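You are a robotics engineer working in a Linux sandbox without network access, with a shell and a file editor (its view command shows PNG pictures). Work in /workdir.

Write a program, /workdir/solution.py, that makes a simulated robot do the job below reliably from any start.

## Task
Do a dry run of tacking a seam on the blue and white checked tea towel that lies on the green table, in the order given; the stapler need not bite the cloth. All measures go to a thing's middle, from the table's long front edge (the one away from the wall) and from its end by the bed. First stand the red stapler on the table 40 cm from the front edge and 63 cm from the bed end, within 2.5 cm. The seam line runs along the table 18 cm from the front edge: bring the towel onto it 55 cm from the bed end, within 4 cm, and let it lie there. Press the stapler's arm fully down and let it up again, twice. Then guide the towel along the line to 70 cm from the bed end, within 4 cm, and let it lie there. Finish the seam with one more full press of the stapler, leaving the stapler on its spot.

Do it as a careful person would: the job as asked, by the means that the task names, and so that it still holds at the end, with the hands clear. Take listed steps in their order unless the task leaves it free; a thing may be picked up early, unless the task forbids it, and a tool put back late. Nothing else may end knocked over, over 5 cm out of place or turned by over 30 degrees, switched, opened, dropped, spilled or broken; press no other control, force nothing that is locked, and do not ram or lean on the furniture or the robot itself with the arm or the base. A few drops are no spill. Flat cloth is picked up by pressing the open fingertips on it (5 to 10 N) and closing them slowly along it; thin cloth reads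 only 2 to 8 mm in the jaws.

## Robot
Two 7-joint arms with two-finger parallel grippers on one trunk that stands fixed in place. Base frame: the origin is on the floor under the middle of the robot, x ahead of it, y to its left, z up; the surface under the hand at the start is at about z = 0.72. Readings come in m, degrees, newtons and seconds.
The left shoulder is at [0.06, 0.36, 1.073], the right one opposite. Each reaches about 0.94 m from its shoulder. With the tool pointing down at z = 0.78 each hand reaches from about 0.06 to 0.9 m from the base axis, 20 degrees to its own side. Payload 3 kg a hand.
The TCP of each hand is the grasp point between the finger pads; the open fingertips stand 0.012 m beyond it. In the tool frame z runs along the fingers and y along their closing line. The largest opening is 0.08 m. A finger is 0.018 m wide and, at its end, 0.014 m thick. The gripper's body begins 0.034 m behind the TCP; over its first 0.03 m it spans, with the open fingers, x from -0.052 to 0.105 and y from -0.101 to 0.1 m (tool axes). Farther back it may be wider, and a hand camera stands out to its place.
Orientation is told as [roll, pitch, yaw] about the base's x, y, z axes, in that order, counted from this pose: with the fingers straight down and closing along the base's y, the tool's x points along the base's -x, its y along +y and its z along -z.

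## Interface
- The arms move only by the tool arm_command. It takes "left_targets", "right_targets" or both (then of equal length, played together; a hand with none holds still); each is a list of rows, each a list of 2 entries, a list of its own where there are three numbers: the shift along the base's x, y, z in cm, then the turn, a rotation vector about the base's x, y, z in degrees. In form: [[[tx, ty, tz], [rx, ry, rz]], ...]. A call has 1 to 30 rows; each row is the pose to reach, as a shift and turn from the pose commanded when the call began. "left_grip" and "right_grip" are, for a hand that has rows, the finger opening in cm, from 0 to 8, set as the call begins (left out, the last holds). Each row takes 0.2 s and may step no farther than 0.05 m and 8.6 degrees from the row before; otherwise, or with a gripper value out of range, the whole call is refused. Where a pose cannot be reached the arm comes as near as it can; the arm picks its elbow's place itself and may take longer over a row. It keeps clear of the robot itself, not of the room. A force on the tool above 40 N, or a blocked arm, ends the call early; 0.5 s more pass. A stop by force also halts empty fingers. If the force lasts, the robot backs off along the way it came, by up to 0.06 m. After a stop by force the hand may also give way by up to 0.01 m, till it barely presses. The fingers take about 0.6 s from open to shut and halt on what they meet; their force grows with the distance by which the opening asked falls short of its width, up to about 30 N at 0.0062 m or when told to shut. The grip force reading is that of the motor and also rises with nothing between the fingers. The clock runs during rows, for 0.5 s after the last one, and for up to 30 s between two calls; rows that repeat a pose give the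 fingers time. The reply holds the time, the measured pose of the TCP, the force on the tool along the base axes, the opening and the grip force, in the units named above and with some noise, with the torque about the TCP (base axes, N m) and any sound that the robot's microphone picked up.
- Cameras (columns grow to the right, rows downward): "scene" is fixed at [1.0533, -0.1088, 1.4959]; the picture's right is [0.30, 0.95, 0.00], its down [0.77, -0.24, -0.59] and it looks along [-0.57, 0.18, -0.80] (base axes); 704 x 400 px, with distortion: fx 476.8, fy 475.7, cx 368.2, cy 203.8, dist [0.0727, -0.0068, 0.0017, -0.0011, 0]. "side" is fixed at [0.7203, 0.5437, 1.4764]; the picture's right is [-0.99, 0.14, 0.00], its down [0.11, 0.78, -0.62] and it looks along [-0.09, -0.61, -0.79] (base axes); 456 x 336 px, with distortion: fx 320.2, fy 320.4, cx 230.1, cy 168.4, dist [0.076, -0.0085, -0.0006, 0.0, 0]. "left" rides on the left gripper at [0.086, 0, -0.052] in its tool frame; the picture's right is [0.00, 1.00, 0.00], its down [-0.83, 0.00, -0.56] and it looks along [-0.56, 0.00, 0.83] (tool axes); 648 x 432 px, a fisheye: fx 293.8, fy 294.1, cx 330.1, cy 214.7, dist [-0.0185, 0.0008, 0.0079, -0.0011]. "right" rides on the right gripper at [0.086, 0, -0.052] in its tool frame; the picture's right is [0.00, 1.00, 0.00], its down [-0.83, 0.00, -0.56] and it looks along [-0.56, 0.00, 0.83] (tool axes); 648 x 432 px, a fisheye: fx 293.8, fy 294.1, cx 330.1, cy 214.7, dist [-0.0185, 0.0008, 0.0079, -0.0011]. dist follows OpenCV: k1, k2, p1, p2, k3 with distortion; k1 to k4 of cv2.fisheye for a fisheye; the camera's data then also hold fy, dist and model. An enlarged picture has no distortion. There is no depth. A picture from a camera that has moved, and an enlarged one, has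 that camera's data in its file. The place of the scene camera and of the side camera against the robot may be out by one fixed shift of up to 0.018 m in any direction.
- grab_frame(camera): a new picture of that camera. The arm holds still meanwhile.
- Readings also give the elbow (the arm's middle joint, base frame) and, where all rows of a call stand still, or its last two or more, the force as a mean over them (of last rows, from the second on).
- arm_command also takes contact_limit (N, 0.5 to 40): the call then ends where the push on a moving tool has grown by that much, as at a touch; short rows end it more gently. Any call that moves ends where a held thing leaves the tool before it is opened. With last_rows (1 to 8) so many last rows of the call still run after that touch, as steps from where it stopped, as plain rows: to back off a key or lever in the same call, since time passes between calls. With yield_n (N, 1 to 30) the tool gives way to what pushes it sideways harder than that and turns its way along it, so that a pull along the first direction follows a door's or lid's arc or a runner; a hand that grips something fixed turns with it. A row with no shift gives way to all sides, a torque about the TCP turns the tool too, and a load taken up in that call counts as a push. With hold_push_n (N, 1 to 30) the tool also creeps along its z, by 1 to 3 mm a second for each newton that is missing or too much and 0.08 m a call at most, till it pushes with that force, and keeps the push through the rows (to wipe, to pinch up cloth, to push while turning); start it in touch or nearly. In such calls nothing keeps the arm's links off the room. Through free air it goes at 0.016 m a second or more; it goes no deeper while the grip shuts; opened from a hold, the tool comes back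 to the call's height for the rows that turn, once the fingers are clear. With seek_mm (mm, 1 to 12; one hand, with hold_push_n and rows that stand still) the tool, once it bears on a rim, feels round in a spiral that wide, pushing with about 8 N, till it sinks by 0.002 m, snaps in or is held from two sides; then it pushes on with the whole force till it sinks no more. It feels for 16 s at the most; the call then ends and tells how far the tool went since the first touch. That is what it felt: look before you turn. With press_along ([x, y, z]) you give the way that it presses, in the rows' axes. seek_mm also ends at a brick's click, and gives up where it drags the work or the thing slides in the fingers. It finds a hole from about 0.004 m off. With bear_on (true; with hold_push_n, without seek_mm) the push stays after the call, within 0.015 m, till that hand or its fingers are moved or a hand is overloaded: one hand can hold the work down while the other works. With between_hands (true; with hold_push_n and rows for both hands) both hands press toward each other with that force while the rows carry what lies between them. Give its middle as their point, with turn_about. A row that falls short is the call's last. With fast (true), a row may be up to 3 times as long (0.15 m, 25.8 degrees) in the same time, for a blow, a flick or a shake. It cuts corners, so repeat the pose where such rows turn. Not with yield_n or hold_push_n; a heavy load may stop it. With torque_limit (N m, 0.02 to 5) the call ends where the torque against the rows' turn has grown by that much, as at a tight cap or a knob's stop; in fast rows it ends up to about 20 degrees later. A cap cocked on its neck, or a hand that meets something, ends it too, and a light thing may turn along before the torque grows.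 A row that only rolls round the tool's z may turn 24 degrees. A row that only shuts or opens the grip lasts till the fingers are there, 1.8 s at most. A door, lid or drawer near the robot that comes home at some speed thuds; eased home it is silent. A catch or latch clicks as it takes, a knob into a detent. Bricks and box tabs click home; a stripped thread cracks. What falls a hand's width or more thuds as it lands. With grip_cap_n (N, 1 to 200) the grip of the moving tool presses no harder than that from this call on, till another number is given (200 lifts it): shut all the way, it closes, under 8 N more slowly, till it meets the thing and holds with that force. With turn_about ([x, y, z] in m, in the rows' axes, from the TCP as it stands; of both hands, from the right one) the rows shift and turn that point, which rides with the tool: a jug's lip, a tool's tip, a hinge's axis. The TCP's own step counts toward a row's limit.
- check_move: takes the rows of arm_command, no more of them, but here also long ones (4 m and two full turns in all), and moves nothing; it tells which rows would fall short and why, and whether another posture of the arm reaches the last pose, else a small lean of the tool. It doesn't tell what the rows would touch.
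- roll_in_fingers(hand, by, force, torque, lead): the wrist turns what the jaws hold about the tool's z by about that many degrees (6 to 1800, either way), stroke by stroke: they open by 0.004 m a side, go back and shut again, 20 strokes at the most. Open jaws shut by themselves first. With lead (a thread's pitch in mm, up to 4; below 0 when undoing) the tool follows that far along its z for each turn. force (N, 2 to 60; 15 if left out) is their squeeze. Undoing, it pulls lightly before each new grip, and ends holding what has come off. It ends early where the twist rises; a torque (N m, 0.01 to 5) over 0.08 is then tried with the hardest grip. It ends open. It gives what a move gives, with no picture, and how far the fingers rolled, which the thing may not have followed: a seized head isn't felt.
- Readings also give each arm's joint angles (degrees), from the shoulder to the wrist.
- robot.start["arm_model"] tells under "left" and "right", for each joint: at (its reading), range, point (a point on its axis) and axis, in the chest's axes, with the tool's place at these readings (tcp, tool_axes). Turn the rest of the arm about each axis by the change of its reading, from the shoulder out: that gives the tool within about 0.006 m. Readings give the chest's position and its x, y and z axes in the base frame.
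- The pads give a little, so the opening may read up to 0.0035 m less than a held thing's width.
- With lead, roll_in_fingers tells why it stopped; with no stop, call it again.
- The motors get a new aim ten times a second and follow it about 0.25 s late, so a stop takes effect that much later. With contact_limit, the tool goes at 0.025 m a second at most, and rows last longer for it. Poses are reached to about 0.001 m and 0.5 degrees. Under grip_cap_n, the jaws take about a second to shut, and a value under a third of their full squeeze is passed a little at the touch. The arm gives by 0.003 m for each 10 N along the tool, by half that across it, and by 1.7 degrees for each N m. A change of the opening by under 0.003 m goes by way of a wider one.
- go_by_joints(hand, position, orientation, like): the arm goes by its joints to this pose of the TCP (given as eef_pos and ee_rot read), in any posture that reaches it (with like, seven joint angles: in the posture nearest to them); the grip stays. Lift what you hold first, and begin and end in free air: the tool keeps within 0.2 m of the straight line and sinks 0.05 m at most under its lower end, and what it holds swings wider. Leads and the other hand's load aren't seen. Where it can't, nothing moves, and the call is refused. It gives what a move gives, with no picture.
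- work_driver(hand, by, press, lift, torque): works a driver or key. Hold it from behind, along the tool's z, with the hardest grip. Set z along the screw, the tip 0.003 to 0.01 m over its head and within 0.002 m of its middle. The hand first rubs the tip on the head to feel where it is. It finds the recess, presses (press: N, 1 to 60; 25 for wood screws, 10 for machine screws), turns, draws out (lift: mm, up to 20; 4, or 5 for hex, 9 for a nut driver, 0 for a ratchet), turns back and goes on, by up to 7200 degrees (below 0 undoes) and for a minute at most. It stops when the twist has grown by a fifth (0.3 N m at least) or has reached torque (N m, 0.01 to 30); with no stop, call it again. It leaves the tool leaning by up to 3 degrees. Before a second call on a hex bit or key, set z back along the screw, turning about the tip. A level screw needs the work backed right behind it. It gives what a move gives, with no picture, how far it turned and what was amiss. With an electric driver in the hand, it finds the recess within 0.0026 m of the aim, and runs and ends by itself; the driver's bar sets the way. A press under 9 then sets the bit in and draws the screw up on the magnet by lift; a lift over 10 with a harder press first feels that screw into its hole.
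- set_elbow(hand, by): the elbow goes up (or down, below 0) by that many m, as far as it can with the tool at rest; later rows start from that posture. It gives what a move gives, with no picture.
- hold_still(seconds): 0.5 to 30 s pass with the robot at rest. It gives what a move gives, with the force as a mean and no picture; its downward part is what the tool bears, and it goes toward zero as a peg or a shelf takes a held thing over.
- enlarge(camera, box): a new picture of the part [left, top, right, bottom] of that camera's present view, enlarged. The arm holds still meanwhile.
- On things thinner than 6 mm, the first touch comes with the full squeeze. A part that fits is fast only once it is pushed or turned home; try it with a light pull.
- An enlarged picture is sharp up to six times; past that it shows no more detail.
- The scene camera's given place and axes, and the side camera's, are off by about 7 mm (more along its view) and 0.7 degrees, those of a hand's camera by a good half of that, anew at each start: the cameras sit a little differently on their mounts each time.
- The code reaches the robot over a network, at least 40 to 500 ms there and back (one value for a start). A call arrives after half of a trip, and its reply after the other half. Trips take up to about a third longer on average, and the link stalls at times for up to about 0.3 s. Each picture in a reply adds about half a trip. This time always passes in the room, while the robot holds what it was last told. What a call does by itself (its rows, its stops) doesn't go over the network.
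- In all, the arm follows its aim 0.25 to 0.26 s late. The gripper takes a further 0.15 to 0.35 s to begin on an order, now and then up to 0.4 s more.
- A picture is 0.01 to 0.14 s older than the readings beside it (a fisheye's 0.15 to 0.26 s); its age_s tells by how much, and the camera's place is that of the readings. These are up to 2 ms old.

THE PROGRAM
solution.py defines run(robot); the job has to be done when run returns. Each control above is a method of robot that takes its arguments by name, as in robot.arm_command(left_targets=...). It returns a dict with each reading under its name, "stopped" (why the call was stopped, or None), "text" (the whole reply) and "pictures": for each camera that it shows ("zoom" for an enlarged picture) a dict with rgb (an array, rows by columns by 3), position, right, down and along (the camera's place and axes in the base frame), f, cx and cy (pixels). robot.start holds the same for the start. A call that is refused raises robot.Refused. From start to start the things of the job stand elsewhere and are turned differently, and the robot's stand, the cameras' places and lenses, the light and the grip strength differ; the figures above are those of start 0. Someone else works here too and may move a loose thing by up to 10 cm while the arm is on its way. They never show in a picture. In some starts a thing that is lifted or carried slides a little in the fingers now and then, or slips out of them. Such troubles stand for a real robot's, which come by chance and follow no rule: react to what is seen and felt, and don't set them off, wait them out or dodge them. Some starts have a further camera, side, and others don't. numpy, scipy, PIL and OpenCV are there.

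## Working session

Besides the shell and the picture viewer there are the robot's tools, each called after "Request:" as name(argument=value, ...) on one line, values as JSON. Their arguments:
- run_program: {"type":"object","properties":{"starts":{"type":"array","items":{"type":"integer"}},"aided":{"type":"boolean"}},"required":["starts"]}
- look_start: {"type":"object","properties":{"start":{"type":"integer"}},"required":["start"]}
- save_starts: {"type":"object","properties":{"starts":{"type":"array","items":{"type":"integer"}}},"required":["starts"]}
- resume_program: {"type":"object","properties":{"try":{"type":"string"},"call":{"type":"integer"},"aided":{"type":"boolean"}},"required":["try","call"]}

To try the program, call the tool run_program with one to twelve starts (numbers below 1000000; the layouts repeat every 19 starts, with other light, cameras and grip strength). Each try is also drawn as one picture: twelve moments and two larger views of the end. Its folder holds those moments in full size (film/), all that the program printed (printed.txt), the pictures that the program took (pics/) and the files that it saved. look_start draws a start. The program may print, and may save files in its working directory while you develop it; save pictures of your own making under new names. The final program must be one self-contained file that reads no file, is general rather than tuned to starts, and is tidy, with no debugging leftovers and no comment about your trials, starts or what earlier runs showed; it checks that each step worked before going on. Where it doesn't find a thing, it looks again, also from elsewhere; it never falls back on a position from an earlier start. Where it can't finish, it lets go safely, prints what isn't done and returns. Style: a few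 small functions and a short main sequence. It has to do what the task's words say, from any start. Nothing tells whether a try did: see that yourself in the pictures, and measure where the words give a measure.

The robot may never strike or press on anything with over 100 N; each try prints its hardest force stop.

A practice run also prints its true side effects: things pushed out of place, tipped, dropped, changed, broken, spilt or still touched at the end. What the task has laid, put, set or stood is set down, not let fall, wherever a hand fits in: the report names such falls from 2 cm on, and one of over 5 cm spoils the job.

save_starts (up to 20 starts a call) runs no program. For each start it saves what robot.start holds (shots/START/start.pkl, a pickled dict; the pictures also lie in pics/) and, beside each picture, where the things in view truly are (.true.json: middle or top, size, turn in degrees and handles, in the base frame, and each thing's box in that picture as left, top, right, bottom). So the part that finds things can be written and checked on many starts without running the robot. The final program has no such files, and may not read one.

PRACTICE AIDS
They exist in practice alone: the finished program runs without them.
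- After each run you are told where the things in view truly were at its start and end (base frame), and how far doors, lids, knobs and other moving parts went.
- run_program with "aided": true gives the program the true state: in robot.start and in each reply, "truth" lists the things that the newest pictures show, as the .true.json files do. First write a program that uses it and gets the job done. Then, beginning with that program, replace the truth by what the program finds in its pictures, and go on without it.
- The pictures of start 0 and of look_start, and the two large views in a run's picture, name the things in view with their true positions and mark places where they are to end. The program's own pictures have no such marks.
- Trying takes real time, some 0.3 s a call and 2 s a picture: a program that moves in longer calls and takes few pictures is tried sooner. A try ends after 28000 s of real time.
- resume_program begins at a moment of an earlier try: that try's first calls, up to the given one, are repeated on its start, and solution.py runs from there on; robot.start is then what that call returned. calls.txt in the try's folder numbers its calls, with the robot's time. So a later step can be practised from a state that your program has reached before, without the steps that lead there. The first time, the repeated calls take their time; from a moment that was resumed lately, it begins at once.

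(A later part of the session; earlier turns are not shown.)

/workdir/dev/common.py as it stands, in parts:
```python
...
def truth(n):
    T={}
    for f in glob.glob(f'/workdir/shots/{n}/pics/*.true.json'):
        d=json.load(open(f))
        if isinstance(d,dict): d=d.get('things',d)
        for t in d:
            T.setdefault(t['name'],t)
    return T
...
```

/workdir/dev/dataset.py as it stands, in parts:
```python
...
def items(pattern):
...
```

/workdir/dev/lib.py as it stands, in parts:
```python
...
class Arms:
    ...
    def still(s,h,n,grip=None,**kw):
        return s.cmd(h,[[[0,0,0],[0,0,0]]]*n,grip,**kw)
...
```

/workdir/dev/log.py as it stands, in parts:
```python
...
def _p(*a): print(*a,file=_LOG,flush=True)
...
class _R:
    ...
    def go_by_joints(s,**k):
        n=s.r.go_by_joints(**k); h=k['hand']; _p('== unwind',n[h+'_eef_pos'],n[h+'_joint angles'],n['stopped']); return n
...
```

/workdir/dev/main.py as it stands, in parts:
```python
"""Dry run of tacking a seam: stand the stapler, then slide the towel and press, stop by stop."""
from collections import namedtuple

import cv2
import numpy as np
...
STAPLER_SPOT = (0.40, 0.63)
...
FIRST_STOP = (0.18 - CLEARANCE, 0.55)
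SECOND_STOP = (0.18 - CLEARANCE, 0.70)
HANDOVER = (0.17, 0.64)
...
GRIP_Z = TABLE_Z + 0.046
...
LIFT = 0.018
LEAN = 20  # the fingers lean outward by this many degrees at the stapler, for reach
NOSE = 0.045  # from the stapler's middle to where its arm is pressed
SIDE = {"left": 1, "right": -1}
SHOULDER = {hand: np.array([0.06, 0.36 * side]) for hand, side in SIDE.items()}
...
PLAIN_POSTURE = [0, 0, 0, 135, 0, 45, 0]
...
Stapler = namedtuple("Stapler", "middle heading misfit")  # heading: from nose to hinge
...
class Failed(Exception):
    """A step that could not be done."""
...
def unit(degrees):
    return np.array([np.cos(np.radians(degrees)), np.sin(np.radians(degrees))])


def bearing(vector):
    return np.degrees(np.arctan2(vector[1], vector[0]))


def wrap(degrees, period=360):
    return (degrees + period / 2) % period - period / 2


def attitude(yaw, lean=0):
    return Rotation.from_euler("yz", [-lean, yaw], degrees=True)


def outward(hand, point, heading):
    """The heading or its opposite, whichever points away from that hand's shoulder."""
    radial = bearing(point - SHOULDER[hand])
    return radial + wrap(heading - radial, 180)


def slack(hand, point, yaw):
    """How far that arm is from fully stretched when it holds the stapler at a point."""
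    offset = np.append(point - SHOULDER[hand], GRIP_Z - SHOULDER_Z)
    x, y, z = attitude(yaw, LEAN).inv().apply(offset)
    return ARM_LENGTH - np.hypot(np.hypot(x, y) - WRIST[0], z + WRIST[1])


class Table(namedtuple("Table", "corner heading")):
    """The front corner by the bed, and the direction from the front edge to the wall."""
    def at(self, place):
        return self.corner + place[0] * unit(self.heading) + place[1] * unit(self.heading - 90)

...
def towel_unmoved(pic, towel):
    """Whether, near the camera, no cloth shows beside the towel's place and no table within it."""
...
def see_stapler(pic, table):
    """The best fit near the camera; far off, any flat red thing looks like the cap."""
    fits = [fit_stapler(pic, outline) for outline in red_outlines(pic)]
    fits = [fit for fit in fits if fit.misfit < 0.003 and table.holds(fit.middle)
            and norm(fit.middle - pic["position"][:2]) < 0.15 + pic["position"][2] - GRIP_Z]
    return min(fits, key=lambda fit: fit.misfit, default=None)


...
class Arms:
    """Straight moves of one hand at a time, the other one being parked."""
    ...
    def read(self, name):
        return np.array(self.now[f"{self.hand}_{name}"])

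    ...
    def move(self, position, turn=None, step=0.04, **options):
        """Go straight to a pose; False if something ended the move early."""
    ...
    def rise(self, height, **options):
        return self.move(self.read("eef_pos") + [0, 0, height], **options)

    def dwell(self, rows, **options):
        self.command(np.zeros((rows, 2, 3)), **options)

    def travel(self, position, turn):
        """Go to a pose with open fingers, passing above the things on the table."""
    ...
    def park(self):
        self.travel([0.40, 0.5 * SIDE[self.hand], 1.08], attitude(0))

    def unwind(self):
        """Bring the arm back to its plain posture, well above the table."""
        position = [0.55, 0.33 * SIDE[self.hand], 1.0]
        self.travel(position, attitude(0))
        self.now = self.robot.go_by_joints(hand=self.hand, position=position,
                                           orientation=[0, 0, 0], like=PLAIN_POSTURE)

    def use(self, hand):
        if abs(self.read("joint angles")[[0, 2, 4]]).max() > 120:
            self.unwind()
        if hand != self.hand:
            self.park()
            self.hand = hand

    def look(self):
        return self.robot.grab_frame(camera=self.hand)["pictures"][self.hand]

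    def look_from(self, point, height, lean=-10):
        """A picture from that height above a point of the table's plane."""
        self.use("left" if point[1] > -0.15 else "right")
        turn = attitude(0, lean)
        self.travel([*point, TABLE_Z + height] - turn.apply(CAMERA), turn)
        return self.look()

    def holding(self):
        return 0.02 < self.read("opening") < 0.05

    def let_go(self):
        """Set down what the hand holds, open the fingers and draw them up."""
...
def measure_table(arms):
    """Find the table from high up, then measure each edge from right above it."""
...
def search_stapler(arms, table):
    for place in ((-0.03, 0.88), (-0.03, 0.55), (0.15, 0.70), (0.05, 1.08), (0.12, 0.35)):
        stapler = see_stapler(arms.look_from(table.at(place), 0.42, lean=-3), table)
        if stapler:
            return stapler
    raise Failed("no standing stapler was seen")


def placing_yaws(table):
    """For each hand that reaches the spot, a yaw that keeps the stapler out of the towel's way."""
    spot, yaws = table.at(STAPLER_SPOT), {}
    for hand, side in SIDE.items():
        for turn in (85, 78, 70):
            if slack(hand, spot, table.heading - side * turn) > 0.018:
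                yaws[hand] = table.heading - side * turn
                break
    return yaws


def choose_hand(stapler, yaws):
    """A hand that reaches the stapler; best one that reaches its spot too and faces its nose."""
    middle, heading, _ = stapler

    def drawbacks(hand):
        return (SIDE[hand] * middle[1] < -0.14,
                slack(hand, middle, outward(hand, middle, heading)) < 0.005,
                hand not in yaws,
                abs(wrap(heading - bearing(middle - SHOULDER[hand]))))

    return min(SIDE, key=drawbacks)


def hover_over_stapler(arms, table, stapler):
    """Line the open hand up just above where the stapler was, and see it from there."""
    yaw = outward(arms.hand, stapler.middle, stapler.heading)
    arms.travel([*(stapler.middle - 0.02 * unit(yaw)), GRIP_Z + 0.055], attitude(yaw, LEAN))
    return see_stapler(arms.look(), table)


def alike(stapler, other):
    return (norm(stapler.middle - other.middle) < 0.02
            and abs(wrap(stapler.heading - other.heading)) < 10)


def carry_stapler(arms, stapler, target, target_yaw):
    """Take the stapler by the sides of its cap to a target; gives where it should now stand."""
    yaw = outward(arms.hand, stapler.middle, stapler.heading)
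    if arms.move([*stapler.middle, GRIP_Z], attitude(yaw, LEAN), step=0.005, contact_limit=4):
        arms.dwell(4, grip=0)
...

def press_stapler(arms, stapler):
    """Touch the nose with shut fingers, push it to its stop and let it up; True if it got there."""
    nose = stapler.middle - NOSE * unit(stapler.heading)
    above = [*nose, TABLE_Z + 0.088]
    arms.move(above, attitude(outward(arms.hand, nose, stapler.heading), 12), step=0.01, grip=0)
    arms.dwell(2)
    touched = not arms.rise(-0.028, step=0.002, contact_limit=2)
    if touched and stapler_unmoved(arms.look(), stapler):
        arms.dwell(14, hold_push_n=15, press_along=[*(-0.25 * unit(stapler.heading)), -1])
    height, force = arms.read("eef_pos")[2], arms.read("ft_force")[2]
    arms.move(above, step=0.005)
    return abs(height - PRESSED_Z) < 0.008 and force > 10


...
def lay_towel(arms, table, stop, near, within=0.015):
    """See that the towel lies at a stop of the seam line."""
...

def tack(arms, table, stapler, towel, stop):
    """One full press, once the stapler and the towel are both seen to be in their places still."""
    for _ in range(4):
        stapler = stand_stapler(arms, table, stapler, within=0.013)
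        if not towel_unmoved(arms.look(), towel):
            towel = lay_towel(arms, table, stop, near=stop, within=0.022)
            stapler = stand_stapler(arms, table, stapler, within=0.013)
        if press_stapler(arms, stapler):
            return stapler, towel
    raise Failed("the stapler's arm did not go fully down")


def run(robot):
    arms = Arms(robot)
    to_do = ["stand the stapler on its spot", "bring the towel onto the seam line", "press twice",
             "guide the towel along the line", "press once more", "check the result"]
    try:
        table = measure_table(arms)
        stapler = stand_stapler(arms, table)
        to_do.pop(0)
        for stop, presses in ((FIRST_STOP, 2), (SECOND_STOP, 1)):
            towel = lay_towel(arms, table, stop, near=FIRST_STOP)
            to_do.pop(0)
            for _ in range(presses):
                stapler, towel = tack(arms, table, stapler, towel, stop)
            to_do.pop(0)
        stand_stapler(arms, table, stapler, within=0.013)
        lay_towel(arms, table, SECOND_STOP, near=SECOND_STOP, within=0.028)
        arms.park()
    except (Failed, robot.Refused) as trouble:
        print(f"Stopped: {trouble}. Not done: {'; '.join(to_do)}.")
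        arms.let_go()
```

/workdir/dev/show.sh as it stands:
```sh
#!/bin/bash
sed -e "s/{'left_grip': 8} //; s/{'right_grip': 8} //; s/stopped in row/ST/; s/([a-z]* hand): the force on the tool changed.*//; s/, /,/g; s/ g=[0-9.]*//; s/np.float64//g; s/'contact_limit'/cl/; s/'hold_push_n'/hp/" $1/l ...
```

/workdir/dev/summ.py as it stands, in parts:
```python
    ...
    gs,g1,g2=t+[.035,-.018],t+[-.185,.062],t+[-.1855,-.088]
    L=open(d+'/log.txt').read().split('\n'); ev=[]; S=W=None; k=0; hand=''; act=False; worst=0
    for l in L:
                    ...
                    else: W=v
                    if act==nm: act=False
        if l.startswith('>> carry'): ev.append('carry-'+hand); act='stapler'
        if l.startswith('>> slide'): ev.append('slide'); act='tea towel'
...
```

Request:
run_program(starts=[4,5,8,9,14,16,18], aided=true)

```text
start 4: the program ran to its end; ended at 143 s after 83 calls; force stops 0; side effects: none; picture: runs/012_start4/film.png
truly, at the start (base frame, m): stapler middle [0.551, -0.131, 0.736], turned 0.0 degrees; green table top [0.767, 0.085, 0.72], turned -90.0 degrees; tea towel middle [0.61, 0.392, 0.723], its own corners [[0.443, 0.506, 0.721], [0.445, 0.501, 0.723], [0.452, 0.502, 0.724], [0.456, 0.502, 0.726]], 26% lying open; stapler arm middle [0.552, -0.131, 0.761], turned to -0.0 degrees (shut 0.0, open 9.0); index card middle [0.612, -0.31, 0.72], turned -88.0 degrees; rubber stamp middle [0.782, -0.32, 0.759], turned -82.0 degrees; index card middle [0.705, -0.315, 0.72], turned -94.0 degrees; ink pad middle [0.697, -0.46, 0.728], turned -90.0 degrees; plastic basket middle [0.912, -0.37, 0.769], turned -88.0 degrees
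truly, at the end (base frame, m): stapler middle [0.804, 0.078, 0.736], turned -85.0 degrees; green table top [0.767, 0.085, 0.72], turned -90.0 degrees; tea towel middle [0.576, 0.008, 0.723], its own corners [[0.409, 0.121, 0.721], [0.411, 0.117, 0.723], [0.417, 0.118, 0.724], [0.422, 0.118, 0.726]], 27% lying open; stapler arm middle [0.804, 0.076, 0.761], turned to -0.0 degrees (shut 0.0, open 9.0)
truly, parts that move: stapler arm turns from 0 (shut) to 9 (open) degrees: -0 at the start, -0 to 9 on the way, -0 at the end; front half of issue eighteen turns from 0 (shut) to 178 (open) degrees: -0 at the start, -0 to -0 on the way, -0 at the end; front half of issue sixteen turns from 0 (shut) to 178 (open) degrees: -0 at the start, -0 to -0 on the way, -0 at the end; front half of issue seventeen turns from 0 (shut) to 178 (open) degrees: -0 at the start, -0 to -0 on the way, -0 at the end; front half of issue fifteen turns from 0 (shut) to 178 (open) degrees: -0 at the start, -0 to -0 on the way, -0 at the end; front half of issue fourteen turns from 0 (shut) to 178 (open) degrees: -0 at the start, -0 to -0 on the way, -0 at the end

start 5: the program ran to its end; ended at 200 s after 111 calls; force stops 0; side effects: none; picture: runs/012_start5/film.png
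truly, at the start (base frame, m): stapler middle [0.626, -0.134, 0.736], turned 0.0 degrees; green table top [0.716, 0.086, 0.72], turned -90.0 degrees; tea towel middle [0.56, 0.392, 0.723], its own corners [[0.393, 0.506, 0.721], [0.395, 0.501, 0.723], [0.402, 0.502, 0.724], [0.406, 0.502, 0.726]], 26% lying open; stapler arm middle [0.627, -0.134, 0.761], turned to -0.0 degrees (shut 0.0, open 9.0); index card middle [0.557, -0.31, 0.72], turned -88.0 degrees; index card middle [0.65, -0.315, 0.72], turned -94.0 degrees; rubber stamp middle [0.727, -0.32, 0.759], turned -82.0 degrees; ink pad middle [0.642, -0.46, 0.728], turned -90.0 degrees; plastic basket middle [0.857, -0.37, 0.769], turned -88.0 degrees
truly, at the end (base frame, m): stapler middle [0.752, 0.076, 0.736], turned 95.0 degrees; green table top [0.716, 0.086, 0.72], turned -90.0 degrees; tea towel middle [0.528, 0.005, 0.723], its own corners [[0.363, 0.121, 0.721], [0.365, 0.116, 0.723], [0.372, 0.117, 0.724], [0.376, 0.117, 0.726]], 26% lying open; stapler arm middle [0.752, 0.077, 0.761], turned to -0.0 degrees (shut 0.0, open 9.0); ink pad middle [0.642, -0.46, 0.728], turned -90.0 degrees; index card middle [0.557, -0.31, 0.72], turned -88.0 degrees
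truly, parts that move: stapler arm turns from 0 (shut) to 9 (open) degrees: -0 at the start, -0 to 9 on the way, -0 at the end; front half of issue eighteen turns from 0 (shut) to 178 (open) degrees: -0 at the start, -0 to -0 on the way, -0 at the end; front half of issue sixteen turns from 0 (shut) to 178 (open) degrees: -0 at the start, -0 to -0 on the way, -0 at the end; front half of issue seventeen turns from 0 (shut) to 178 (open) degrees: -0 at the start, -0 to -0 on the way, -0 at the end; front half of issue fifteen turns from 0 (shut) to 178 (open) degrees: -0 at the start, -0 to -0 on the way, -0 at the end; front half of issue fourteen turns from 0 (shut) to 178 (open) degrees: -0 at the start, -0 to -0 on the way, -0 at the end

start 8: the program ran to its end; ended at 214 s after 121 calls; force stops 0; side effects: none; picture: runs/012_start8/film.png
truly, at the start (base frame, m): stapler middle [0.45, -0.063, 0.736], turned 0.0 degrees; green table top [0.717, 0.035, 0.72], turned -90.0 degrees; tea towel middle [0.56, 0.342, 0.723], its own corners [[0.393, 0.456, 0.721], [0.395, 0.451, 0.723], [0.402, 0.452, 0.724], [0.406, 0.452, 0.726]], 26% lying open; stapler arm middle [0.451, -0.063, 0.761], turned to -0.0 degrees (shut 0.0, open 9.0); index card middle [0.665, -0.309, 0.72], turned -88.0 degrees; index card middle [0.758, -0.314, 0.72], turned -94.0 degrees; rubber stamp middle [0.835, -0.319, 0.759], turned -82.0 degrees; ink pad middle [0.75, -0.459, 0.728], turned -90.0 degrees; front half of issue eighteen middle [0.95, 0.195, 0.724], turned to -0.0 degrees (shut 0.0, open 178.0); magazine middle [0.95, 0.195, 0.721], turned -87.0 degrees
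truly, at the end (base frame, m): stapler middle [0.761, 0.027, 0.736], turned 85.0 degrees; green table top [0.717, 0.035, 0.72], turned -90.0 degrees; tea towel middle [0.529, -0.044, 0.723], its own corners [[0.363, 0.071, 0.721], [0.365, 0.066, 0.723], [0.372, 0.067, 0.724], [0.376, 0.067, 0.726]], 26% lying open; stapler arm middle [0.761, 0.029, 0.761], turned to -0.0 degrees (shut 0.0, open 9.0)
truly, parts that move: stapler arm turns from 0 (shut) to 9 (open) degrees: -0 at the start, -0 to 9 on the way, -0 at the end; front half of issue eighteen turns from 0 (shut) to 178 (open) degrees: -0 at the start, -0 to -0 on the way, -0 at the end; front half of issue sixteen turns from 0 (shut) to 178 (open) degrees: -0 at the start, -0 to -0 on the way, -0 at the end; front half of issue seventeen turns from 0 (shut) to 178 (open) degrees: -0 at the start, -0 to -0 on the way, -0 at the end; front half of issue fifteen turns from 0 (shut) to 178 (open) degrees: -0 at the start, -0 to -0 on the way, -0 at the end; front half of issue fourteen turns from 0 (shut) to 178 (open) degrees: -0 at the start, -0 to -0 on the way, -0 at the end

start 9: the program ran to its end; ended at 181 s after 96 calls; force stops 0; side effects: none; picture: runs/012_start9/film.png
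truly, at the start (base frame, m): stapler middle [0.501, -0.318, 0.736], turned 0.0 degrees; green table top [0.717, 0.135, 0.72], turned -90.0 degrees; tea towel middle [0.56, 0.442, 0.723], its own corners [[0.393, 0.556, 0.721], [0.395, 0.551, 0.723], [0.402, 0.552, 0.724], [0.406, 0.552, 0.726]], 26% lying open; stapler arm middle [0.502, -0.318, 0.761], turned to -0.0 degrees (shut 0.0, open 9.0); index card middle [0.665, -0.192, 0.72], turned -88.0 degrees; index card middle [0.758, -0.197, 0.72], turned -94.0 degrees; ink pad middle [0.75, -0.342, 0.728], turned -90.0 degrees; rubber stamp middle [0.835, -0.202, 0.759], turned -82.0 degrees
truly, at the end (base frame, m): stapler middle [0.759, 0.12, 0.736], turned -85.0 degrees; green table top [0.717, 0.135, 0.72], turned -90.0 degrees; tea towel middle [0.527, 0.053, 0.723], its own corners [[0.362, 0.169, 0.721], [0.364, 0.164, 0.723], [0.37, 0.165, 0.724], [0.375, 0.165, 0.726]], 26% lying open; stapler arm middle [0.759, 0.118, 0.761], turned to -0.0 degrees (shut 0.0, open 9.0)
truly, parts that move: stapler arm turns from 0 (shut) to 9 (open) degrees: -0 at the start, -0 to 9 on the way, -0 at the end; front half of issue eighteen turns from 0 (shut) to 178 (open) degrees: -0 at the start, -0 to -0 on the way, -0 at the end; front half of issue sixteen turns from 0 (shut) to 178 (open) degrees: -0 at the start, -0 to -0 on the way, -0 at the end; front half of issue seventeen turns from 0 (shut) to 178 (open) degrees: -0 at the start, -0 to -0 on the way, -0 at the end; front half of issue fifteen turns from 0 (shut) to 178 (open) degrees: -0 at the start, -0 to -0 on the way, -0 at the end; front half of issue fourteen turns from 0 (shut) to 178 (open) degrees: -0 at the start, -0 to -0 on the way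, -0 at the end

start 14: the program ran to its end; ended at 192 s after 100 calls; force stops 0; side effects: none; picture: runs/012_start14/film.png
truly, at the start (base frame, m): stapler middle [0.463, -0.406, 0.736], turned 0.0 degrees; green table top [0.717, 0.085, 0.72], turned -90.0 degrees; tea towel middle [0.56, 0.392, 0.723], its own corners [[0.393, 0.506, 0.721], [0.395, 0.501, 0.723], [0.402, 0.502, 0.724], [0.406, 0.502, 0.726]], 26% lying open; stapler arm middle [0.464, -0.406, 0.761], turned to -0.0 degrees (shut 0.0, open 9.0); index card middle [0.665, -0.262, 0.72], turned -88.0 degrees; ink pad middle [0.75, -0.412, 0.728], turned -90.0 degrees; index card middle [0.758, -0.267, 0.72], turned -94.0 degrees; rubber stamp middle [0.835, -0.272, 0.759], turned -82.0 degrees
truly, at the end (base frame, m): stapler middle [0.748, 0.071, 0.736], turned 85.0 degrees; green table top [0.717, 0.085, 0.72], turned -90.0 degrees; tea towel middle [0.532, 0.009, 0.723], its own corners [[0.366, 0.124, 0.721], [0.368, 0.12, 0.723], [0.375, 0.121, 0.724], [0.38, 0.121, 0.726]], 27% lying open; stapler arm middle [0.748, 0.073, 0.761], turned to -0.0 degrees (shut 0.0, open 9.0)
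truly, parts that move: stapler arm turns from 0 (shut) to 9 (open) degrees: -0 at the start, -0 to 9 on the way, -0 at the end; front half of issue eighteen turns from 0 (shut) to 178 (open) degrees: -0 at the start, -0 to -0 on the way, -0 at the end; front half of issue sixteen turns from 0 (shut) to 178 (open) degrees: -0 at the start, -0 to -0 on the way, -0 at the end; front half of issue seventeen turns from 0 (shut) to 178 (open) degrees: -0 at the start, -0 to -0 on the way, -0 at the end; front half of issue fifteen turns from 0 (shut) to 178 (open) degrees: -0 at the start, -0 to -0 on the way, -0 at the end; front half of issue fourteen turns from 0 (shut) to 178 (open) degrees: -0 at the start, -0 to -0 on the way, -0 at the end

start 16: the program ran to its end; ended at 195 s after 102 calls; force stops 0; side effects: none; picture: runs/012_start16/film.png
truly, at the start (base frame, m): stapler middle [0.435, -0.455, 0.736], turned 0.0 degrees; green table top [0.717, 0.085, 0.72], turned -90.0 degrees; tea towel middle [0.56, 0.392, 0.723], its own corners [[0.393, 0.506, 0.721], [0.395, 0.501, 0.723], [0.402, 0.502, 0.724], [0.406, 0.502, 0.726]], 26% lying open; stapler arm middle [0.436, -0.455, 0.761], turned to -0.0 degrees (shut 0.0, open 9.0); index card middle [0.635, -0.31, 0.72], turned -88.0 degrees; index card middle [0.728, -0.315, 0.72], turned -94.0 degrees; ink pad middle [0.72, -0.46, 0.728], turned -90.0 degrees; rubber stamp middle [0.805, -0.32, 0.759], turned -82.0 degrees
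truly, at the end (base frame, m): stapler middle [0.759, 0.066, 0.736], turned 78.0 degrees; green table top [0.717, 0.085, 0.72], turned -90.0 degrees; tea towel middle [0.528, 0.007, 0.723], its own corners [[0.362, 0.121, 0.721], [0.363, 0.116, 0.723], [0.37, 0.118, 0.724], [0.375, 0.117, 0.726]], 26% lying open; stapler arm middle [0.759, 0.067, 0.761], turned to -0.0 degrees (shut 0.0, open 9.0)
truly, parts that move: stapler arm turns from 0 (shut) to 9 (open) degrees: -0 at the start, -0 to 9 on the way, -0 at the end; front half of issue eighteen turns from 0 (shut) to 178 (open) degrees: -0 at the start, -0 to -0 on the way, -0 at the end; front half of issue sixteen turns from 0 (shut) to 178 (open) degrees: -0 at the start, -0 to -0 on the way, -0 at the end; front half of issue seventeen turns from 0 (shut) to 178 (open) degrees: -0 at the start, -0 to -0 on the way, -0 at the end; front half of issue fifteen turns from 0 (shut) to 178 (open) degrees: -0 at the start, -0 to -0 on the way, -0 at the end; front half of issue fourteen turns from 0 (shut) to 178 (open) degrees: -0 at the start, -0 to -0 on the way, -0 at the end

start 18: the program ran to its end; ended at 165 s after 89 calls; force stops 0; side effects: none; picture: runs/012_start18/film.png
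truly, at the start (base frame, m): stapler middle [0.45, -0.091, 0.736], turned 0.0 degrees; green table top [0.667, 0.135, 0.72], turned -90.0 degrees; tea towel middle [0.51, 0.442, 0.723], its own corners [[0.343, 0.556, 0.721], [0.345, 0.551, 0.723], [0.352, 0.552, 0.724], [0.356, 0.552, 0.726]], 26% lying open; stapler arm middle [0.451, -0.091, 0.761], turned to -0.0 degrees (shut 0.0, open 9.0); index card middle [0.615, -0.215, 0.72], turned -88.0 degrees; index card middle [0.708, -0.22, 0.72], turned -94.0 degrees; rubber stamp middle [0.785, -0.225, 0.759], turned -82.0 degrees; ink pad middle [0.7, -0.365, 0.728], turned -90.0 degrees; plastic basket middle [0.915, -0.275, 0.769], turned -88.0 degrees
truly, at the end (base frame, m): stapler middle [0.708, 0.125, 0.736], turned 86.0 degrees; green table top [0.667, 0.135, 0.72], turned -90.0 degrees; tea towel middle [0.48, 0.056, 0.723], its own corners [[0.314, 0.17, 0.721], [0.316, 0.166, 0.723], [0.322, 0.167, 0.724], [0.327, 0.167, 0.726]], 26% lying open; stapler arm middle [0.708, 0.126, 0.761], turned to -0.0 degrees (shut 0.0, open 9.0)
truly, parts that move: stapler arm turns from 0 (shut) to 9 (open) degrees: -0 at the start, -0 to 9 on the way, -0 at the end; front half of issue eighteen turns from 0 (shut) to 178 (open) degrees: -0 at the start, -0 to -0 on the way, -0 at the end; front half of issue sixteen turns from 0 (shut) to 178 (open) degrees: -0 at the start, -0 to -0 on the way, -0 at the end; front half of issue seventeen turns from 0 (shut) to 178 (open) degrees: -0 at the start, -0 to -0 on the way, -0 at the end; front half of issue fifteen turns from 0 (shut) to 178 (open) degrees: -0 at the start, -0 to -0 on the way, -0 at the end; front half of issue fourteen turns from 0 (shut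) to 178 (open) degrees: -0 at the start, -0 to -0 on the way, -0 at the end
```

```bash
cd /workdir && python3 - <<'E'
s=open('dev/summ.py').read()
s=s.replace("                    if act==nm: act=False\n","                    if act==nm and done: act=False\n").replace("act=False; worst=0","act=False; done=True")
s=s.replace("        if l.startswith('>> carry')","        if l.startswith('>>'): done=False\n        if l.startswith(('== carry','== slide','== press')): done=True\n        if l.startswith(('== unwind','== press_stapler False','== stapler_unmoved False')): ev.append(l[3:24])\n        if 'out of reach' in l: ev.append('OOR')\n        if l.startswith('>> carry')")
open('dev/summ.py','w').write(s)
E
python3 dev/summ.py 012 | cut -c1-520; dev/show.sh runs/012_start5 | sed -E 's/ F=[^ ]*//; s/ tea towel.*//' | sed -n 8,62p | grep -v "^== see\|^== carry"
```

```text
4 4 t=143.0 carry-l slide (S[ 1. 10.] W[-6. 11.]) press-l:0.7749/15N press-l:0.7747/15N slide (S[ 1. 10.] W[-6. 11.]) press-l:0.7747/15N 
5 5 t=199.7 carry-r slide MOVED-stapler[-5. 46.] MOVED-stapler[-1.  7.] (S[-6. 51.] W[-2.  5.]) carry-l press-r:0.7750/14N (S[0. 8.] W[ -1. 155.]) press-r:0.7750/18N slide (S[1. 8.] W[-2.  7.]) press-r:0.7747/14N 
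8 8 t=213.8 carry-r carry-r slide (S[ 8. 12.] W[-2.  9.]) MOVED-stapler[ 46. -81.] see_stapler None unwind [0.5501, -0.33 carry-r press-r:0.7739/15N (S[ 9. 11.] W[ -1. 159.]) press-r:0.7740/14N slide (S[ 9. 11.] W[-2.  9.]) press-r:0.7737/16N 
9 9 t=181.3 carry-r carry-l slide (S[6. 3.] W[-5. 10.]) press-l:0.7745/15N press-l:0.7749/15N slide (S[6. 3.] W[-4.  6.]) press-l:0.7749/17N 
14 14 t=191.9 carry-r OOR OOR OOR unwind [0.5501, -0.33 carry-r slide (S[-5.  4.] W[ 0. 10.]) press-r:0.7748/16N press-r:0.7746/16N slide (S[-4.  4.] W[ 1. 12.]) press-r:0.7746/16N 
16 16 t=194.8 carry-r unwind [0.5499, -0.33 unwind [0.5504, -0.32 carry-r slide (S[ 6. -1.] W[-4.  8.]) press-r:0.7752/16N press-r:0.7753/16N slide (S[ 7. -1.] W[-3. 10.]) press-r:0.7756/15N 
18 18 t=164.7 carry-r slide (S[6. 8.] W[-6.  7.]) press-r:0.7743/16N press-r:0.7748/15N slide (S[6. 8.] W[-2.  9.]) press-r:0.7745/16N 
== measure_table Table([0.3551 0.7003],-0.27) spot [0.7521 0.0684]
t=14.2 l n=12 p=[0.3996,0.4988,1.0806] r=[-0.4,-0.2,-0.4] o=0.0801 J=[-5,-34,-16,149,-10,64,-14]  
t=16.5 r n=9 p=[0.4056,-0.178,1.0843] r=[-0.2,2.7,-0.1] o=0.0797 J=[10,-28,16,143,9,67,20]  
   pic right stapler [0.626,-0.134,0.736] 0.0 0
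t=19.0 r n=8 p=[0.6011,-0.1309,0.8805] r=[0.1,-19.7,0.4] o=0.0797 J=[10,20,11,130,-39,16,55]  
t=19.9 r n=2 p=[0.601,-0.1311,0.8206] r=[0.1,-19.8,0.3] o=0.0797 J=[16,28,2,127,-48,10,64]  
   pic right stapler [0.626,-0.134,0.736] 0.0 0
>> carry_stapler
t=23.4 r n=13 {cl: 4} p=[0.6291,-0.1337,0.7675] r=[-0.2,-20.3,-0.1] o=0.0797 J=[20,38,-3,118,-50,6,67]  
t=25.3 r n=4 {'right_grip': 0} p=[0.63,-0.1338,0.7675] r=[0.0,-20.1,-0.2] o=0.0354 J=[19,38,-2,118,-50,6,67]  
t=26.3 r n=2 {} p=[0.6297,-0.1338,0.7845] r=[-0.1,-20.1,-0.1] o=0.0354 J=[18,36,0,120,-48,8,65]  
t=29.4 r n=12 {} p=[0.7521,0.0688,0.784] r=[-0.1,-20.2,84.9] o=0.0354 J=[5,79,47,55,-36,49,-48]  
t=32.3 r n=14 {cl: 3} p=[0.7511,0.0691,0.7677] r=[-0.1,-20.2,84.8] o=0.0354 J=[6,80,46,54,-36,48,-48] ST 12 
t=33.9 r n=2 p=[0.7505,0.069,0.7675] r=[-0.1,-20.2,84.8] o=0.08 J=[6,80,46,54,-36,48,-48]  
t=35.1 r n=3 {} p=[0.751,0.0689,0.8168] r=[-0.1,-20.1,84.7] o=0.08 J=[4,75,47,58,-35,50,-46]  
t=35.8 r n=1 p=[0.7501,0.0506,0.8201] r=[0.1,-19.9,85.1] o=0.08 J=[0,72,48,63,-35,50,-47]  
   pic right stapler [0.751,0.066,0.736] 85.0 0
t=36.9 r n=2 p=[0.7505,0.0498,0.8806] r=[0.2,-19.8,85.0] o=0.08 J=[-1,67,49,64,-33,54,-46]  
t=41.2 r n=18 p=[0.4014,-0.5018,1.0809] r=[0.0,-0.6,-0.1] o=0.08 J=[-145,52,131,146,-37,76,10]  
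t=44.5 l n=10 p=[0.5155,0.1508,1.0723] r=[0.2,9.9,-0.1] o=0.0801 J=[13,-3,10,120,4,72,21]  
   pic left stapler [0.751,0.066,0.736] 85.0 0
t=47.2 l n=6 p=[0.5394,0.3796,1.1133] r=[-0.2,10.3,0.2] o=0.0801 J=[2,-7,-4,119,-1,79,-2]  
   pic left stapler [0.751,0.066,0.736] 85.0 0
>> slide_towel
t=51.3 l n=13 p=[0.5451,0.3104,0.7833] r=[-0.1,-0.2,-97.5] o=0.0801 J=[0,24,4,138,-5,18,-88]  
   pic left stapler [0.751,0.066,0.736] 85.0 0
== towel_unmoved True
t=55.6 l n=18 {cl: 3} p=[0.5461,0.3096,0.7366] r=[-0.1,-0.2,-97.5] o=0.0801 J=[2,32,3,136,-7,13,-87] ST 18 
t=56.8 l n=3 {hp: 6} p=[0.5459,0.3093,0.7358] r=[0.0,-0.2,-97.5] o=0.0801 J=[2,32,3,136,-7,13,-87]  
t=61.2 l n=19 {hp: 6} p=[0.5142,0.0708,0.7358] r=[0.0,0.0,-97.8] o=0.0801 J=[28,36,4,126,-7,18,-60]  
t=62.3 l n=3 {} p=[0.5135,0.0704,0.7726] r=[0.1,-0.1,-97.8] o=0.0801 J=[27,30,5,128,-6,22,-61]  
== slide_towel None
t=65.6 l n=13 p=[0.5143,0.1488,1.0751] r=[0.0,10.1,0.1] o=0.0801 J=[28,-3,-5,120,4,73,22]  
   pic left stapler [0.751,0.066,0.736] 85.0 0
t=69.0 l n=10 p=[0.404,0.5008,1.0795] r=[-0.2,-0.1,0.0] o=0.0801 J=[9,-36,-28,148,-18,66,-7]  
t=73.2 r n=18 p=[0.7457,0.0493,0.8801] r=[0.2,-19.9,85.9] o=0.08 J=[-4,70,55,66,-40,55,-44]  
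t=74.3 r n=2 p=[0.7471,0.0473,0.8213] r=[0.0,-19.9,85.8] o=0.08 J=[-2,74,52,64,-41,51,-45]  
   pic right stapler [0.746,0.112,0.736] 86.0 0
   pic right stapler [0.745,0.119,0.736] 86.0 0
== towel_unmoved True
>> press_stapler
t=76.3 r n=3 {'right_grip': 0} p=[0.7478,0.0212,0.8089] r=[-0.2,-12.1,84.9] o=0.0 J=[-1,72,48,64,-43,55,-43]  
t=77.2 r n=2 {} p=[0.7477,0.0213,0.8088] r=[-0.2,-12.1,84.9] o=0.0 J=[-1,72,48,64,-43,55,-43]  
t=80.8 r n=15 {cl: 2} p=[0.747,0.0223,0.7794] r=[-0.2,-12.1,84.9] o=0.0 J=[0,75,47,62,-43,53,-43]  
t=82.6 r n=6 {} p=[0.7463,0.0205,0.8078] r=[-0.2,-12.1,84.9] o=0.0 J=[-2,72,49,64,-44,55,-42]  
== press_stapler np.False_
t=83.8 r n=1 p=[0.7489,0.046,0.8218] r=[0.0,-19.9,84.9] o=0.0798 J=[-3,74,53,64,-42,51,-44]  
```

```bash
cd /workdir && cp dev/main.py dev/main_v1.py && python3 - <<'E'
s=open('dev/main.py').read()
def between(a,b,new):
    global s
    i=s.index(a); j=s.index(b,i) if b else len(s); s=s[:i]+new+s[j:]
def rep(a,b):
    global s
    assert s.count(a)==1,a; s=s.replace(a,b)
between('def placing_yaws','def press_stapler','''def placing_yaws(table):
    """For each hand that reaches the spot, a yaw that keeps the stapler out of the towel's way."""
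    spot = table.at(STAPLER_SPOT)
    nearer = "left" if spot[1] > 0 else "right"
    yaws = {nearer: table.heading - 70 * SIDE[nearer]}
    for hand, side in SIDE.items():
        for yaw in table.heading - side * np.array([70, 78, 85]):
            if slack(hand, spot, yaw) > 0.018:
                yaws[hand] = yaw
    return yaws


def grip_pose(hand, stapler):
    """Where and at what yaw to take the stapler: by its middle, or far off by its near end."""
    yaw = outward(hand, stapler.middle, stapler.heading)
    if slack(hand, stapler.middle, yaw) > 0.005:
        return stapler.middle, yaw
    askew = np.clip(bearing(stapler.middle - SHOULDER[hand]) - yaw, -20, 20)
    return stapler.middle - NOSE * unit(yaw), yaw + askew


def choose_hand(stapler, yaws):
    """A hand that reaches the stapler; best one that reaches its spot too and faces its nose."""
    def drawbacks(hand):
        return (SIDE[hand] * stapler.middle[1] < -0.14,
                max(0.005 - slack(hand, *grip_pose(hand, stapler)), 0),
                hand not in yaws,
                abs(wrap(stapler.heading - bearing(stapler.middle - SHOULDER[hand]))))

    return min(SIDE, key=drawbacks)


def hover_over_stapler(arms, table, stapler):
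    """Line the open hand up just above where the stapler was, and see it from there."""
    yaw = outward(arms.hand, stapler.middle, stapler.heading)
    arms.travel([*(stapler.middle - 0.02 * unit(yaw)), GRIP_Z + 0.055], attitude(yaw, LEAN))
    return see_stapler(arms.look(), table)


def alike(stapler, other):
    return (norm(stapler.middle - other.middle) < 0.02
            and abs(wrap(stapler.heading - other.heading)) < 10)


def carry_stapler(arms, stapler, target, target_yaw):
    """Take the stapler by the sides of its cap to a target; gives where it should now stand."""
    point, yaw = grip_pose(arms.hand, stapler)
    ahead = norm(stapler.middle - point)
    reversal = 180 * (abs(wrap(stapler.heading - yaw)) > 90)
    arms.move([*point, GRIP_Z + 0.035], attitude(yaw, LEAN), step=0.015)
    if arms.move([*point, GRIP_Z], step=0.004, contact_limit=4):
        arms.dwell(4, grip=0)
    if arms.holding() and arms.rise(LIFT, step=0.01) and arms.holding():
        point = target - ahead * unit(target_yaw)
        arms.move([*point, GRIP_Z + LIFT], attitude(target_yaw, LEAN), step=0.02)
        yaw = arms.read("ee_rot")[2]
        stapler = Stapler(arms.read("eef_pos")[:2] + ahead * unit(yaw), yaw + reversal, 0)
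    arms.let_go()
    return stapler


def stand_stapler(arms, table, stapler=None, within=0.013):
    """See that the stapler stands on its spot, and end with a hand hovering over it."""
    spot, yaws = table.at(STAPLER_SPOT), placing_yaws(table)
    for _ in range(14):
        expected = stapler or search_stapler(arms, table)
        hand = choose_hand(expected, yaws)
        arms.use(hand)
        stapler = hover_over_stapler(arms, table, expected)
        if not stapler or not alike(stapler, expected):
            continue
        distance = norm(stapler.middle - spot)
        if distance < within:
            return stapler
        if hand in yaws or distance < 0.15:
            stapler = carry_stapler(arms, stapler, spot, yaws.get(hand, arms.read("ee_rot")[2]))
        else:
            stapler = carry_stapler(arms, stapler, table.at(HANDOVER), table.heading)
    raise Failed("the stapler does not stand on its spot")


''')
between('def tack(',None,'''def tack(arms, table, stapler, towel, stop):
    """One full press, once the stapler and the towel are both seen to be in their places still."""
    for _ in range(4):
        stapler = stand_stapler(arms, table, stapler)
        if not towel_unmoved(arms.look(), towel):
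            towel = lay_towel(arms, table, stop, near=stop, within=0.022)
            stapler = stand_stapler(arms, table, stapler)
        if press_stapler(arms, stapler):
            return stapler, towel
    raise Failed("the stapler's arm did not go fully down")


def check_result(arms, table, stapler):
    """Go over both things until a last look from above shows them in their places."""
    for _ in range(3):
        stand_stapler(arms, table, stapler)
        lay_towel(arms, table, SECOND_STOP, near=SECOND_STOP, within=0.025)
        stapler = see_stapler(arms.look_from(table.at((0.17, STAPLER_SPOT[1])), 0.3, 0), table)
        if stapler and norm(stapler.middle - table.at(STAPLER_SPOT)) < 0.025:
            return
    raise Failed("the stapler was not seen on its spot from above")


def run(robot):
    arms = Arms(robot)
    to_do = ["stand the stapler on its spot", "bring the towel onto the seam line", "press twice",
             "guide the towel along the line", "press once more", "check the result"]
    try:
        table = measure_table(arms)
        stapler = stand_stapler(arms, table, within=0.009)
        to_do.pop(0)
        for stop, presses in ((FIRST_STOP, 2), (SECOND_STOP, 1)):
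            towel = lay_towel(arms, table, stop, near=FIRST_STOP)
            to_do.pop(0)
            for _ in range(presses):
                stapler, towel = tack(arms, table, stapler, towel, stop)
            to_do.pop(0)
        check_result(arms, table, stapler)
        arms.park()
    except (Failed, robot.Refused) as trouble:
        print(f"Stopped: {trouble}. Not done: {'; '.join(to_do)}.")
        with suppress(robot.Refused):
            arms.let_go()
''')
rep("from collections import namedtuple\n","from collections import namedtuple\nfrom contextlib import suppress\n")
rep('''        self.now = self.robot.go_by_joints(hand=self.hand, position=position,
                                           orientation=[0, 0, 0], like=PLAIN_POSTURE)''','''        with suppress(self.robot.Refused):
            self.now = self.robot.go_by_joints(hand=self.hand, position=position,
                                               orientation=[0, 0, 0], like=PLAIN_POSTURE)''')
open('dev/main.py','w').write(s)
E
cat > dev/far.py <<'E'

def run(robot):
    arms=Arms(_R(robot)); table=measure_table(arms); st=stand_stapler(arms,table,within=0.009)
    spot=table.at(STAPLER_SPOT)
    for d,yw in (((0.05,0.0),-55),((0.02,-0.08),-65),((0.04,-0.03),-75)):
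        _p('#### displace',d)
        yaw=outward(arms.hand,st.middle,st.heading); p=st.middle-0.045*unit(yaw)
        arms.move([*p,GRIP_Z+0.035],attitude(yaw,LEAN)); arms.move([*p,GRIP_Z],step=0.005); arms.dwell(4,grip=0); arms.rise(0.01)
        arms.move([*(spot+d-0.045*unit(yw)),GRIP_Z+0.01],attitude(yw,LEAN),step=0.01); arms.let_go()
        _p('#### restore')
        st=stand_stapler(arms,table,st)
    _p(press_stapler(arms,st))
    _p(see_stapler(arms.look_from(table.at((0.17, STAPLER_SPOT[1])), 0.3, 0), table))
E
cat dev/main.py dev/log.py dev/far.py > solution.py; python3 - <<'E'
import sys; sys.path.insert(0,'dev')
from common import *
import main as M
rng=np.random.default_rng(0)
for n in range(19):
    t=truth(n)['green table']['top'][:2]
    if t[0]<0.75: continue
    T=M.Table(np.array(t)+[-0.365,0.612],0); spot=T.at(M.STAPLER_SPOT); yaws=M.placing_yaws(T)
    for h,y in yaws.items():
        bad=0
        for i in range(400):
            s=M.Stapler(spot+rng.uniform(0.03,0.1)*M.unit(rng.uniform(0,360)),y+rng.uniform(-20,20),0)
            bad+=max(M.slack(g,*M.grip_pose(g,s)) for g in M.SIDE)<-0.01
        print(n,t,h,y,round(M.slack(h,spot,y),3),bad/400)
E
```

```text
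0 [0.767, 0.035] left -70 0.023 0.05
3 [0.767, 0.135] left -85 0.04 0.0525
4 [0.767, 0.085] left -85 0.027 0.07
11 [0.767, 0.035] left -70 0.023 0.0775
15 [0.767, 0.086] left -85 0.027 0.0875
17 [0.767, 0.085] left -85 0.027 0.075
```

Request:
run_program(starts=[0,4], aided=true)

```text
start 0: the program ran to its end; ended at 170 s after 111 calls; force stops 0; side effects: none; picture: runs/013_start0/film.png
truly, at the start (base frame, m): stapler middle [0.708, -0.157, 0.736], turned 0.0 degrees; green table top [0.767, 0.035, 0.72], turned -90.0 degrees; tea towel middle [0.61, 0.342, 0.723], its own corners [[0.443, 0.456, 0.721], [0.445, 0.451, 0.723], [0.452, 0.452, 0.724], [0.456, 0.452, 0.726]], 26% lying open; stapler arm middle [0.709, -0.157, 0.761], turned to -0.0 degrees (shut 0.0, open 9.0); index card middle [0.715, -0.274, 0.72], turned -88.0 degrees; index card middle [0.808, -0.279, 0.72], turned -94.0 degrees; ink pad middle [0.8, -0.424, 0.728], turned -90.0 degrees; rubber stamp middle [0.885, -0.284, 0.759], turned -82.0 degrees
truly, at the end (base frame, m): stapler middle [0.805, 0.017, 0.736], turned -73.0 degrees; green table top [0.767, 0.035, 0.72], turned -90.0 degrees; tea towel middle [0.61, 0.342, 0.723], its own corners [[0.443, 0.456, 0.721], [0.445, 0.451, 0.723], [0.452, 0.452, 0.724], [0.456, 0.452, 0.726]], 26% lying open; stapler arm middle [0.805, 0.016, 0.761], turned to -0.0 degrees (shut 0.0, open 9.0); index card middle [0.715, -0.274, 0.72], turned -88.0 degrees; index card middle [0.808, -0.279, 0.72], turned -94.0 degrees; rubber stamp middle [0.885, -0.284, 0.759], turned -82.0 degrees
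truly, parts that move: stapler arm turns from 0 (shut) to 9 (open) degrees: -0 at the start, -0 to 9 on the way, -0 at the end; front half of issue eighteen turns from 0 (shut) to 178 (open) degrees: -0 at the start, -0 to -0 on the way, -0 at the end; front half of issue sixteen turns from 0 (shut) to 178 (open) degrees: -0 at the start, -0 to -0 on the way, -0 at the end; front half of issue seventeen turns from 0 (shut) to 178 (open) degrees: -0 at the start, -0 to -0 on the way, -0 at the end; front half of issue fifteen turns from 0 (shut) to 178 (open) degrees: -0 at the start, -0 to -0 on the way, -0 at the end; front half of issue fourteen turns from 0 (shut) to 178 (open) degrees: -0 at the start, -0 to -0 on the way, -0 at the end

start 4: the program ran to its end; ended at 163 s after 101 calls; force stops 0; side effects: none; picture: runs/013_start4/film.png
truly, at the start (base frame, m): stapler middle [0.551, -0.131, 0.736], turned 0.0 degrees; green table top [0.767, 0.085, 0.72], turned -90.0 degrees; tea towel middle [0.61, 0.392, 0.723], its own corners [[0.443, 0.506, 0.721], [0.445, 0.501, 0.723], [0.452, 0.502, 0.724], [0.456, 0.502, 0.726]], 26% lying open; stapler arm middle [0.552, -0.131, 0.761], turned to -0.0 degrees (shut 0.0, open 9.0); index card middle [0.612, -0.31, 0.72], turned -88.0 degrees; rubber stamp middle [0.782, -0.32, 0.759], turned -82.0 degrees; index card middle [0.705, -0.315, 0.72], turned -94.0 degrees; ink pad middle [0.697, -0.46, 0.728], turned -90.0 degrees; plastic basket middle [0.912, -0.37, 0.769], turned -88.0 degrees
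truly, at the end (base frame, m): stapler middle [0.8, 0.069, 0.736], turned -88.0 degrees; green table top [0.767, 0.085, 0.72], turned -90.0 degrees; tea towel middle [0.61, 0.392, 0.723], its own corners [[0.443, 0.506, 0.721], [0.445, 0.501, 0.723], [0.452, 0.502, 0.724], [0.456, 0.502, 0.726]], 26% lying open; stapler arm middle [0.801, 0.068, 0.761], turned to -0.0 degrees (shut 0.0, open 9.0)
truly, parts that move: stapler arm turns from 0 (shut) to 9 (open) degrees: -0 at the start, -0 to 9 on the way, -0 at the end; front half of issue eighteen turns from 0 (shut) to 178 (open) degrees: -0 at the start, -0 to -0 on the way, -0 at the end; front half of issue sixteen turns from 0 (shut) to 178 (open) degrees: -0 at the start, -0 to -0 on the way, -0 at the end; front half of issue seventeen turns from 0 (shut) to 178 (open) degrees: -0 at the start, -0 to -0 on the way, -0 at the end; front half of issue fifteen turns from 0 (shut) to 178 (open) degrees: -0 at the start, -0 to -0 on the way, -0 at the end; front half of issue fourteen turns from 0 (shut) to 178 (open) degrees: -0 at the start, -0 to -0 on the way, -0 at the end
```

```bash
cd /workdir && for n in 0 4; do echo START $n; dev/show.sh runs/013_start$n | sed -n '/#### displace/,$p' | sed -E 's/ F=[^ ]*//; s/ tea towel.*//; s/ J=[^ ]*//; s/\[.(left|right) hand out of reach.*/OOR/' | grep "####\|pic\|OOR\|>>\|^True\|^False\|^Stapler\|unwind\|None"; done
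```

```text
START 0
#### displace (0.05,0.0)
#### restore
   pic left stapler [0.857,0.021,0.736] -54.0 0
   pic left stapler [0.857,0.021,0.736] -54.0 0
>> carry_stapler
   pic left stapler [0.807,0.017,0.736] -71.0 0
#### displace (0.02,-0.08)
#### restore
   pic left stapler [0.826,-0.057,0.736] -64.0 0
t=106.6 l n=2 p=[0.813,-0.042,0.8203] r=[-0.3,-19.7,-65.3] o=0.08  OOR
   pic left stapler [0.826,-0.057,0.736] -64.0 0
>> carry_stapler
   pic left stapler [0.806,0.017,0.736] -73.0 0
#### displace (0.04,-0.03)
t=130.8 l n=6 {} p=[0.8316,0.0337,0.7763] r=[0.2,-20.2,-75.1] o=0.0348  OOR
#### restore
   pic left stapler [0.841,-0.004,0.736] -74.0 0
t=137.7 l n=2 p=[0.8315,0.013,0.8218] r=[-0.2,-20.2,-73.3] o=0.0798  OOR
   pic left stapler [0.841,-0.004,0.736] -74.0 0
>> carry_stapler
   pic left stapler [0.805,0.017,0.736] -73.0 0
>> press_stapler
   pic left stapler [0.805,0.017,0.736] -73.0 0
True
   pic left stapler [0.805,0.017,0.736] -73.0 0
Stapler(middle=array([0.80572324,0.01465944]),heading=(-74.14507997161002),misfit=(0.0006643091977352233))
START 4
#### displace (0.05,0.0)
#### restore
   pic left stapler [0.855,0.068,0.736] -57.0 0
   pic left stapler [0.855,0.068,0.736] -57.0 0
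>> carry_stapler
   pic left stapler [0.802,0.068,0.736] -88.0 0
#### displace (0.02,-0.08)
#### restore
   pic left stapler [0.82,-0.001,0.736] -67.0 0
   pic left stapler [0.82,-0.001,0.736] -67.0 0
>> carry_stapler
   pic left stapler [0.802,0.067,0.736] -88.0 0
#### displace (0.04,-0.03)
#### restore
   pic left stapler [0.843,0.04,0.736] -76.0 0
   pic left stapler [0.843,0.04,0.736] -76.0 0
>> carry_stapler
   pic left stapler [0.8,0.069,0.736] -88.0 0
>> press_stapler
   pic left stapler [0.8,0.069,0.736] -88.0 0
True
   pic left stapler [0.8,0.069,0.736] -88.0 0
Stapler(middle=array([0.79596601,0.07061222]),heading=(-88.3967890780807),misfit=(0.0007153932337079511))
```

```bash
cd /workdir && cat dev/main.py dev/log.py > solution.py
```

```text
(no output)
```

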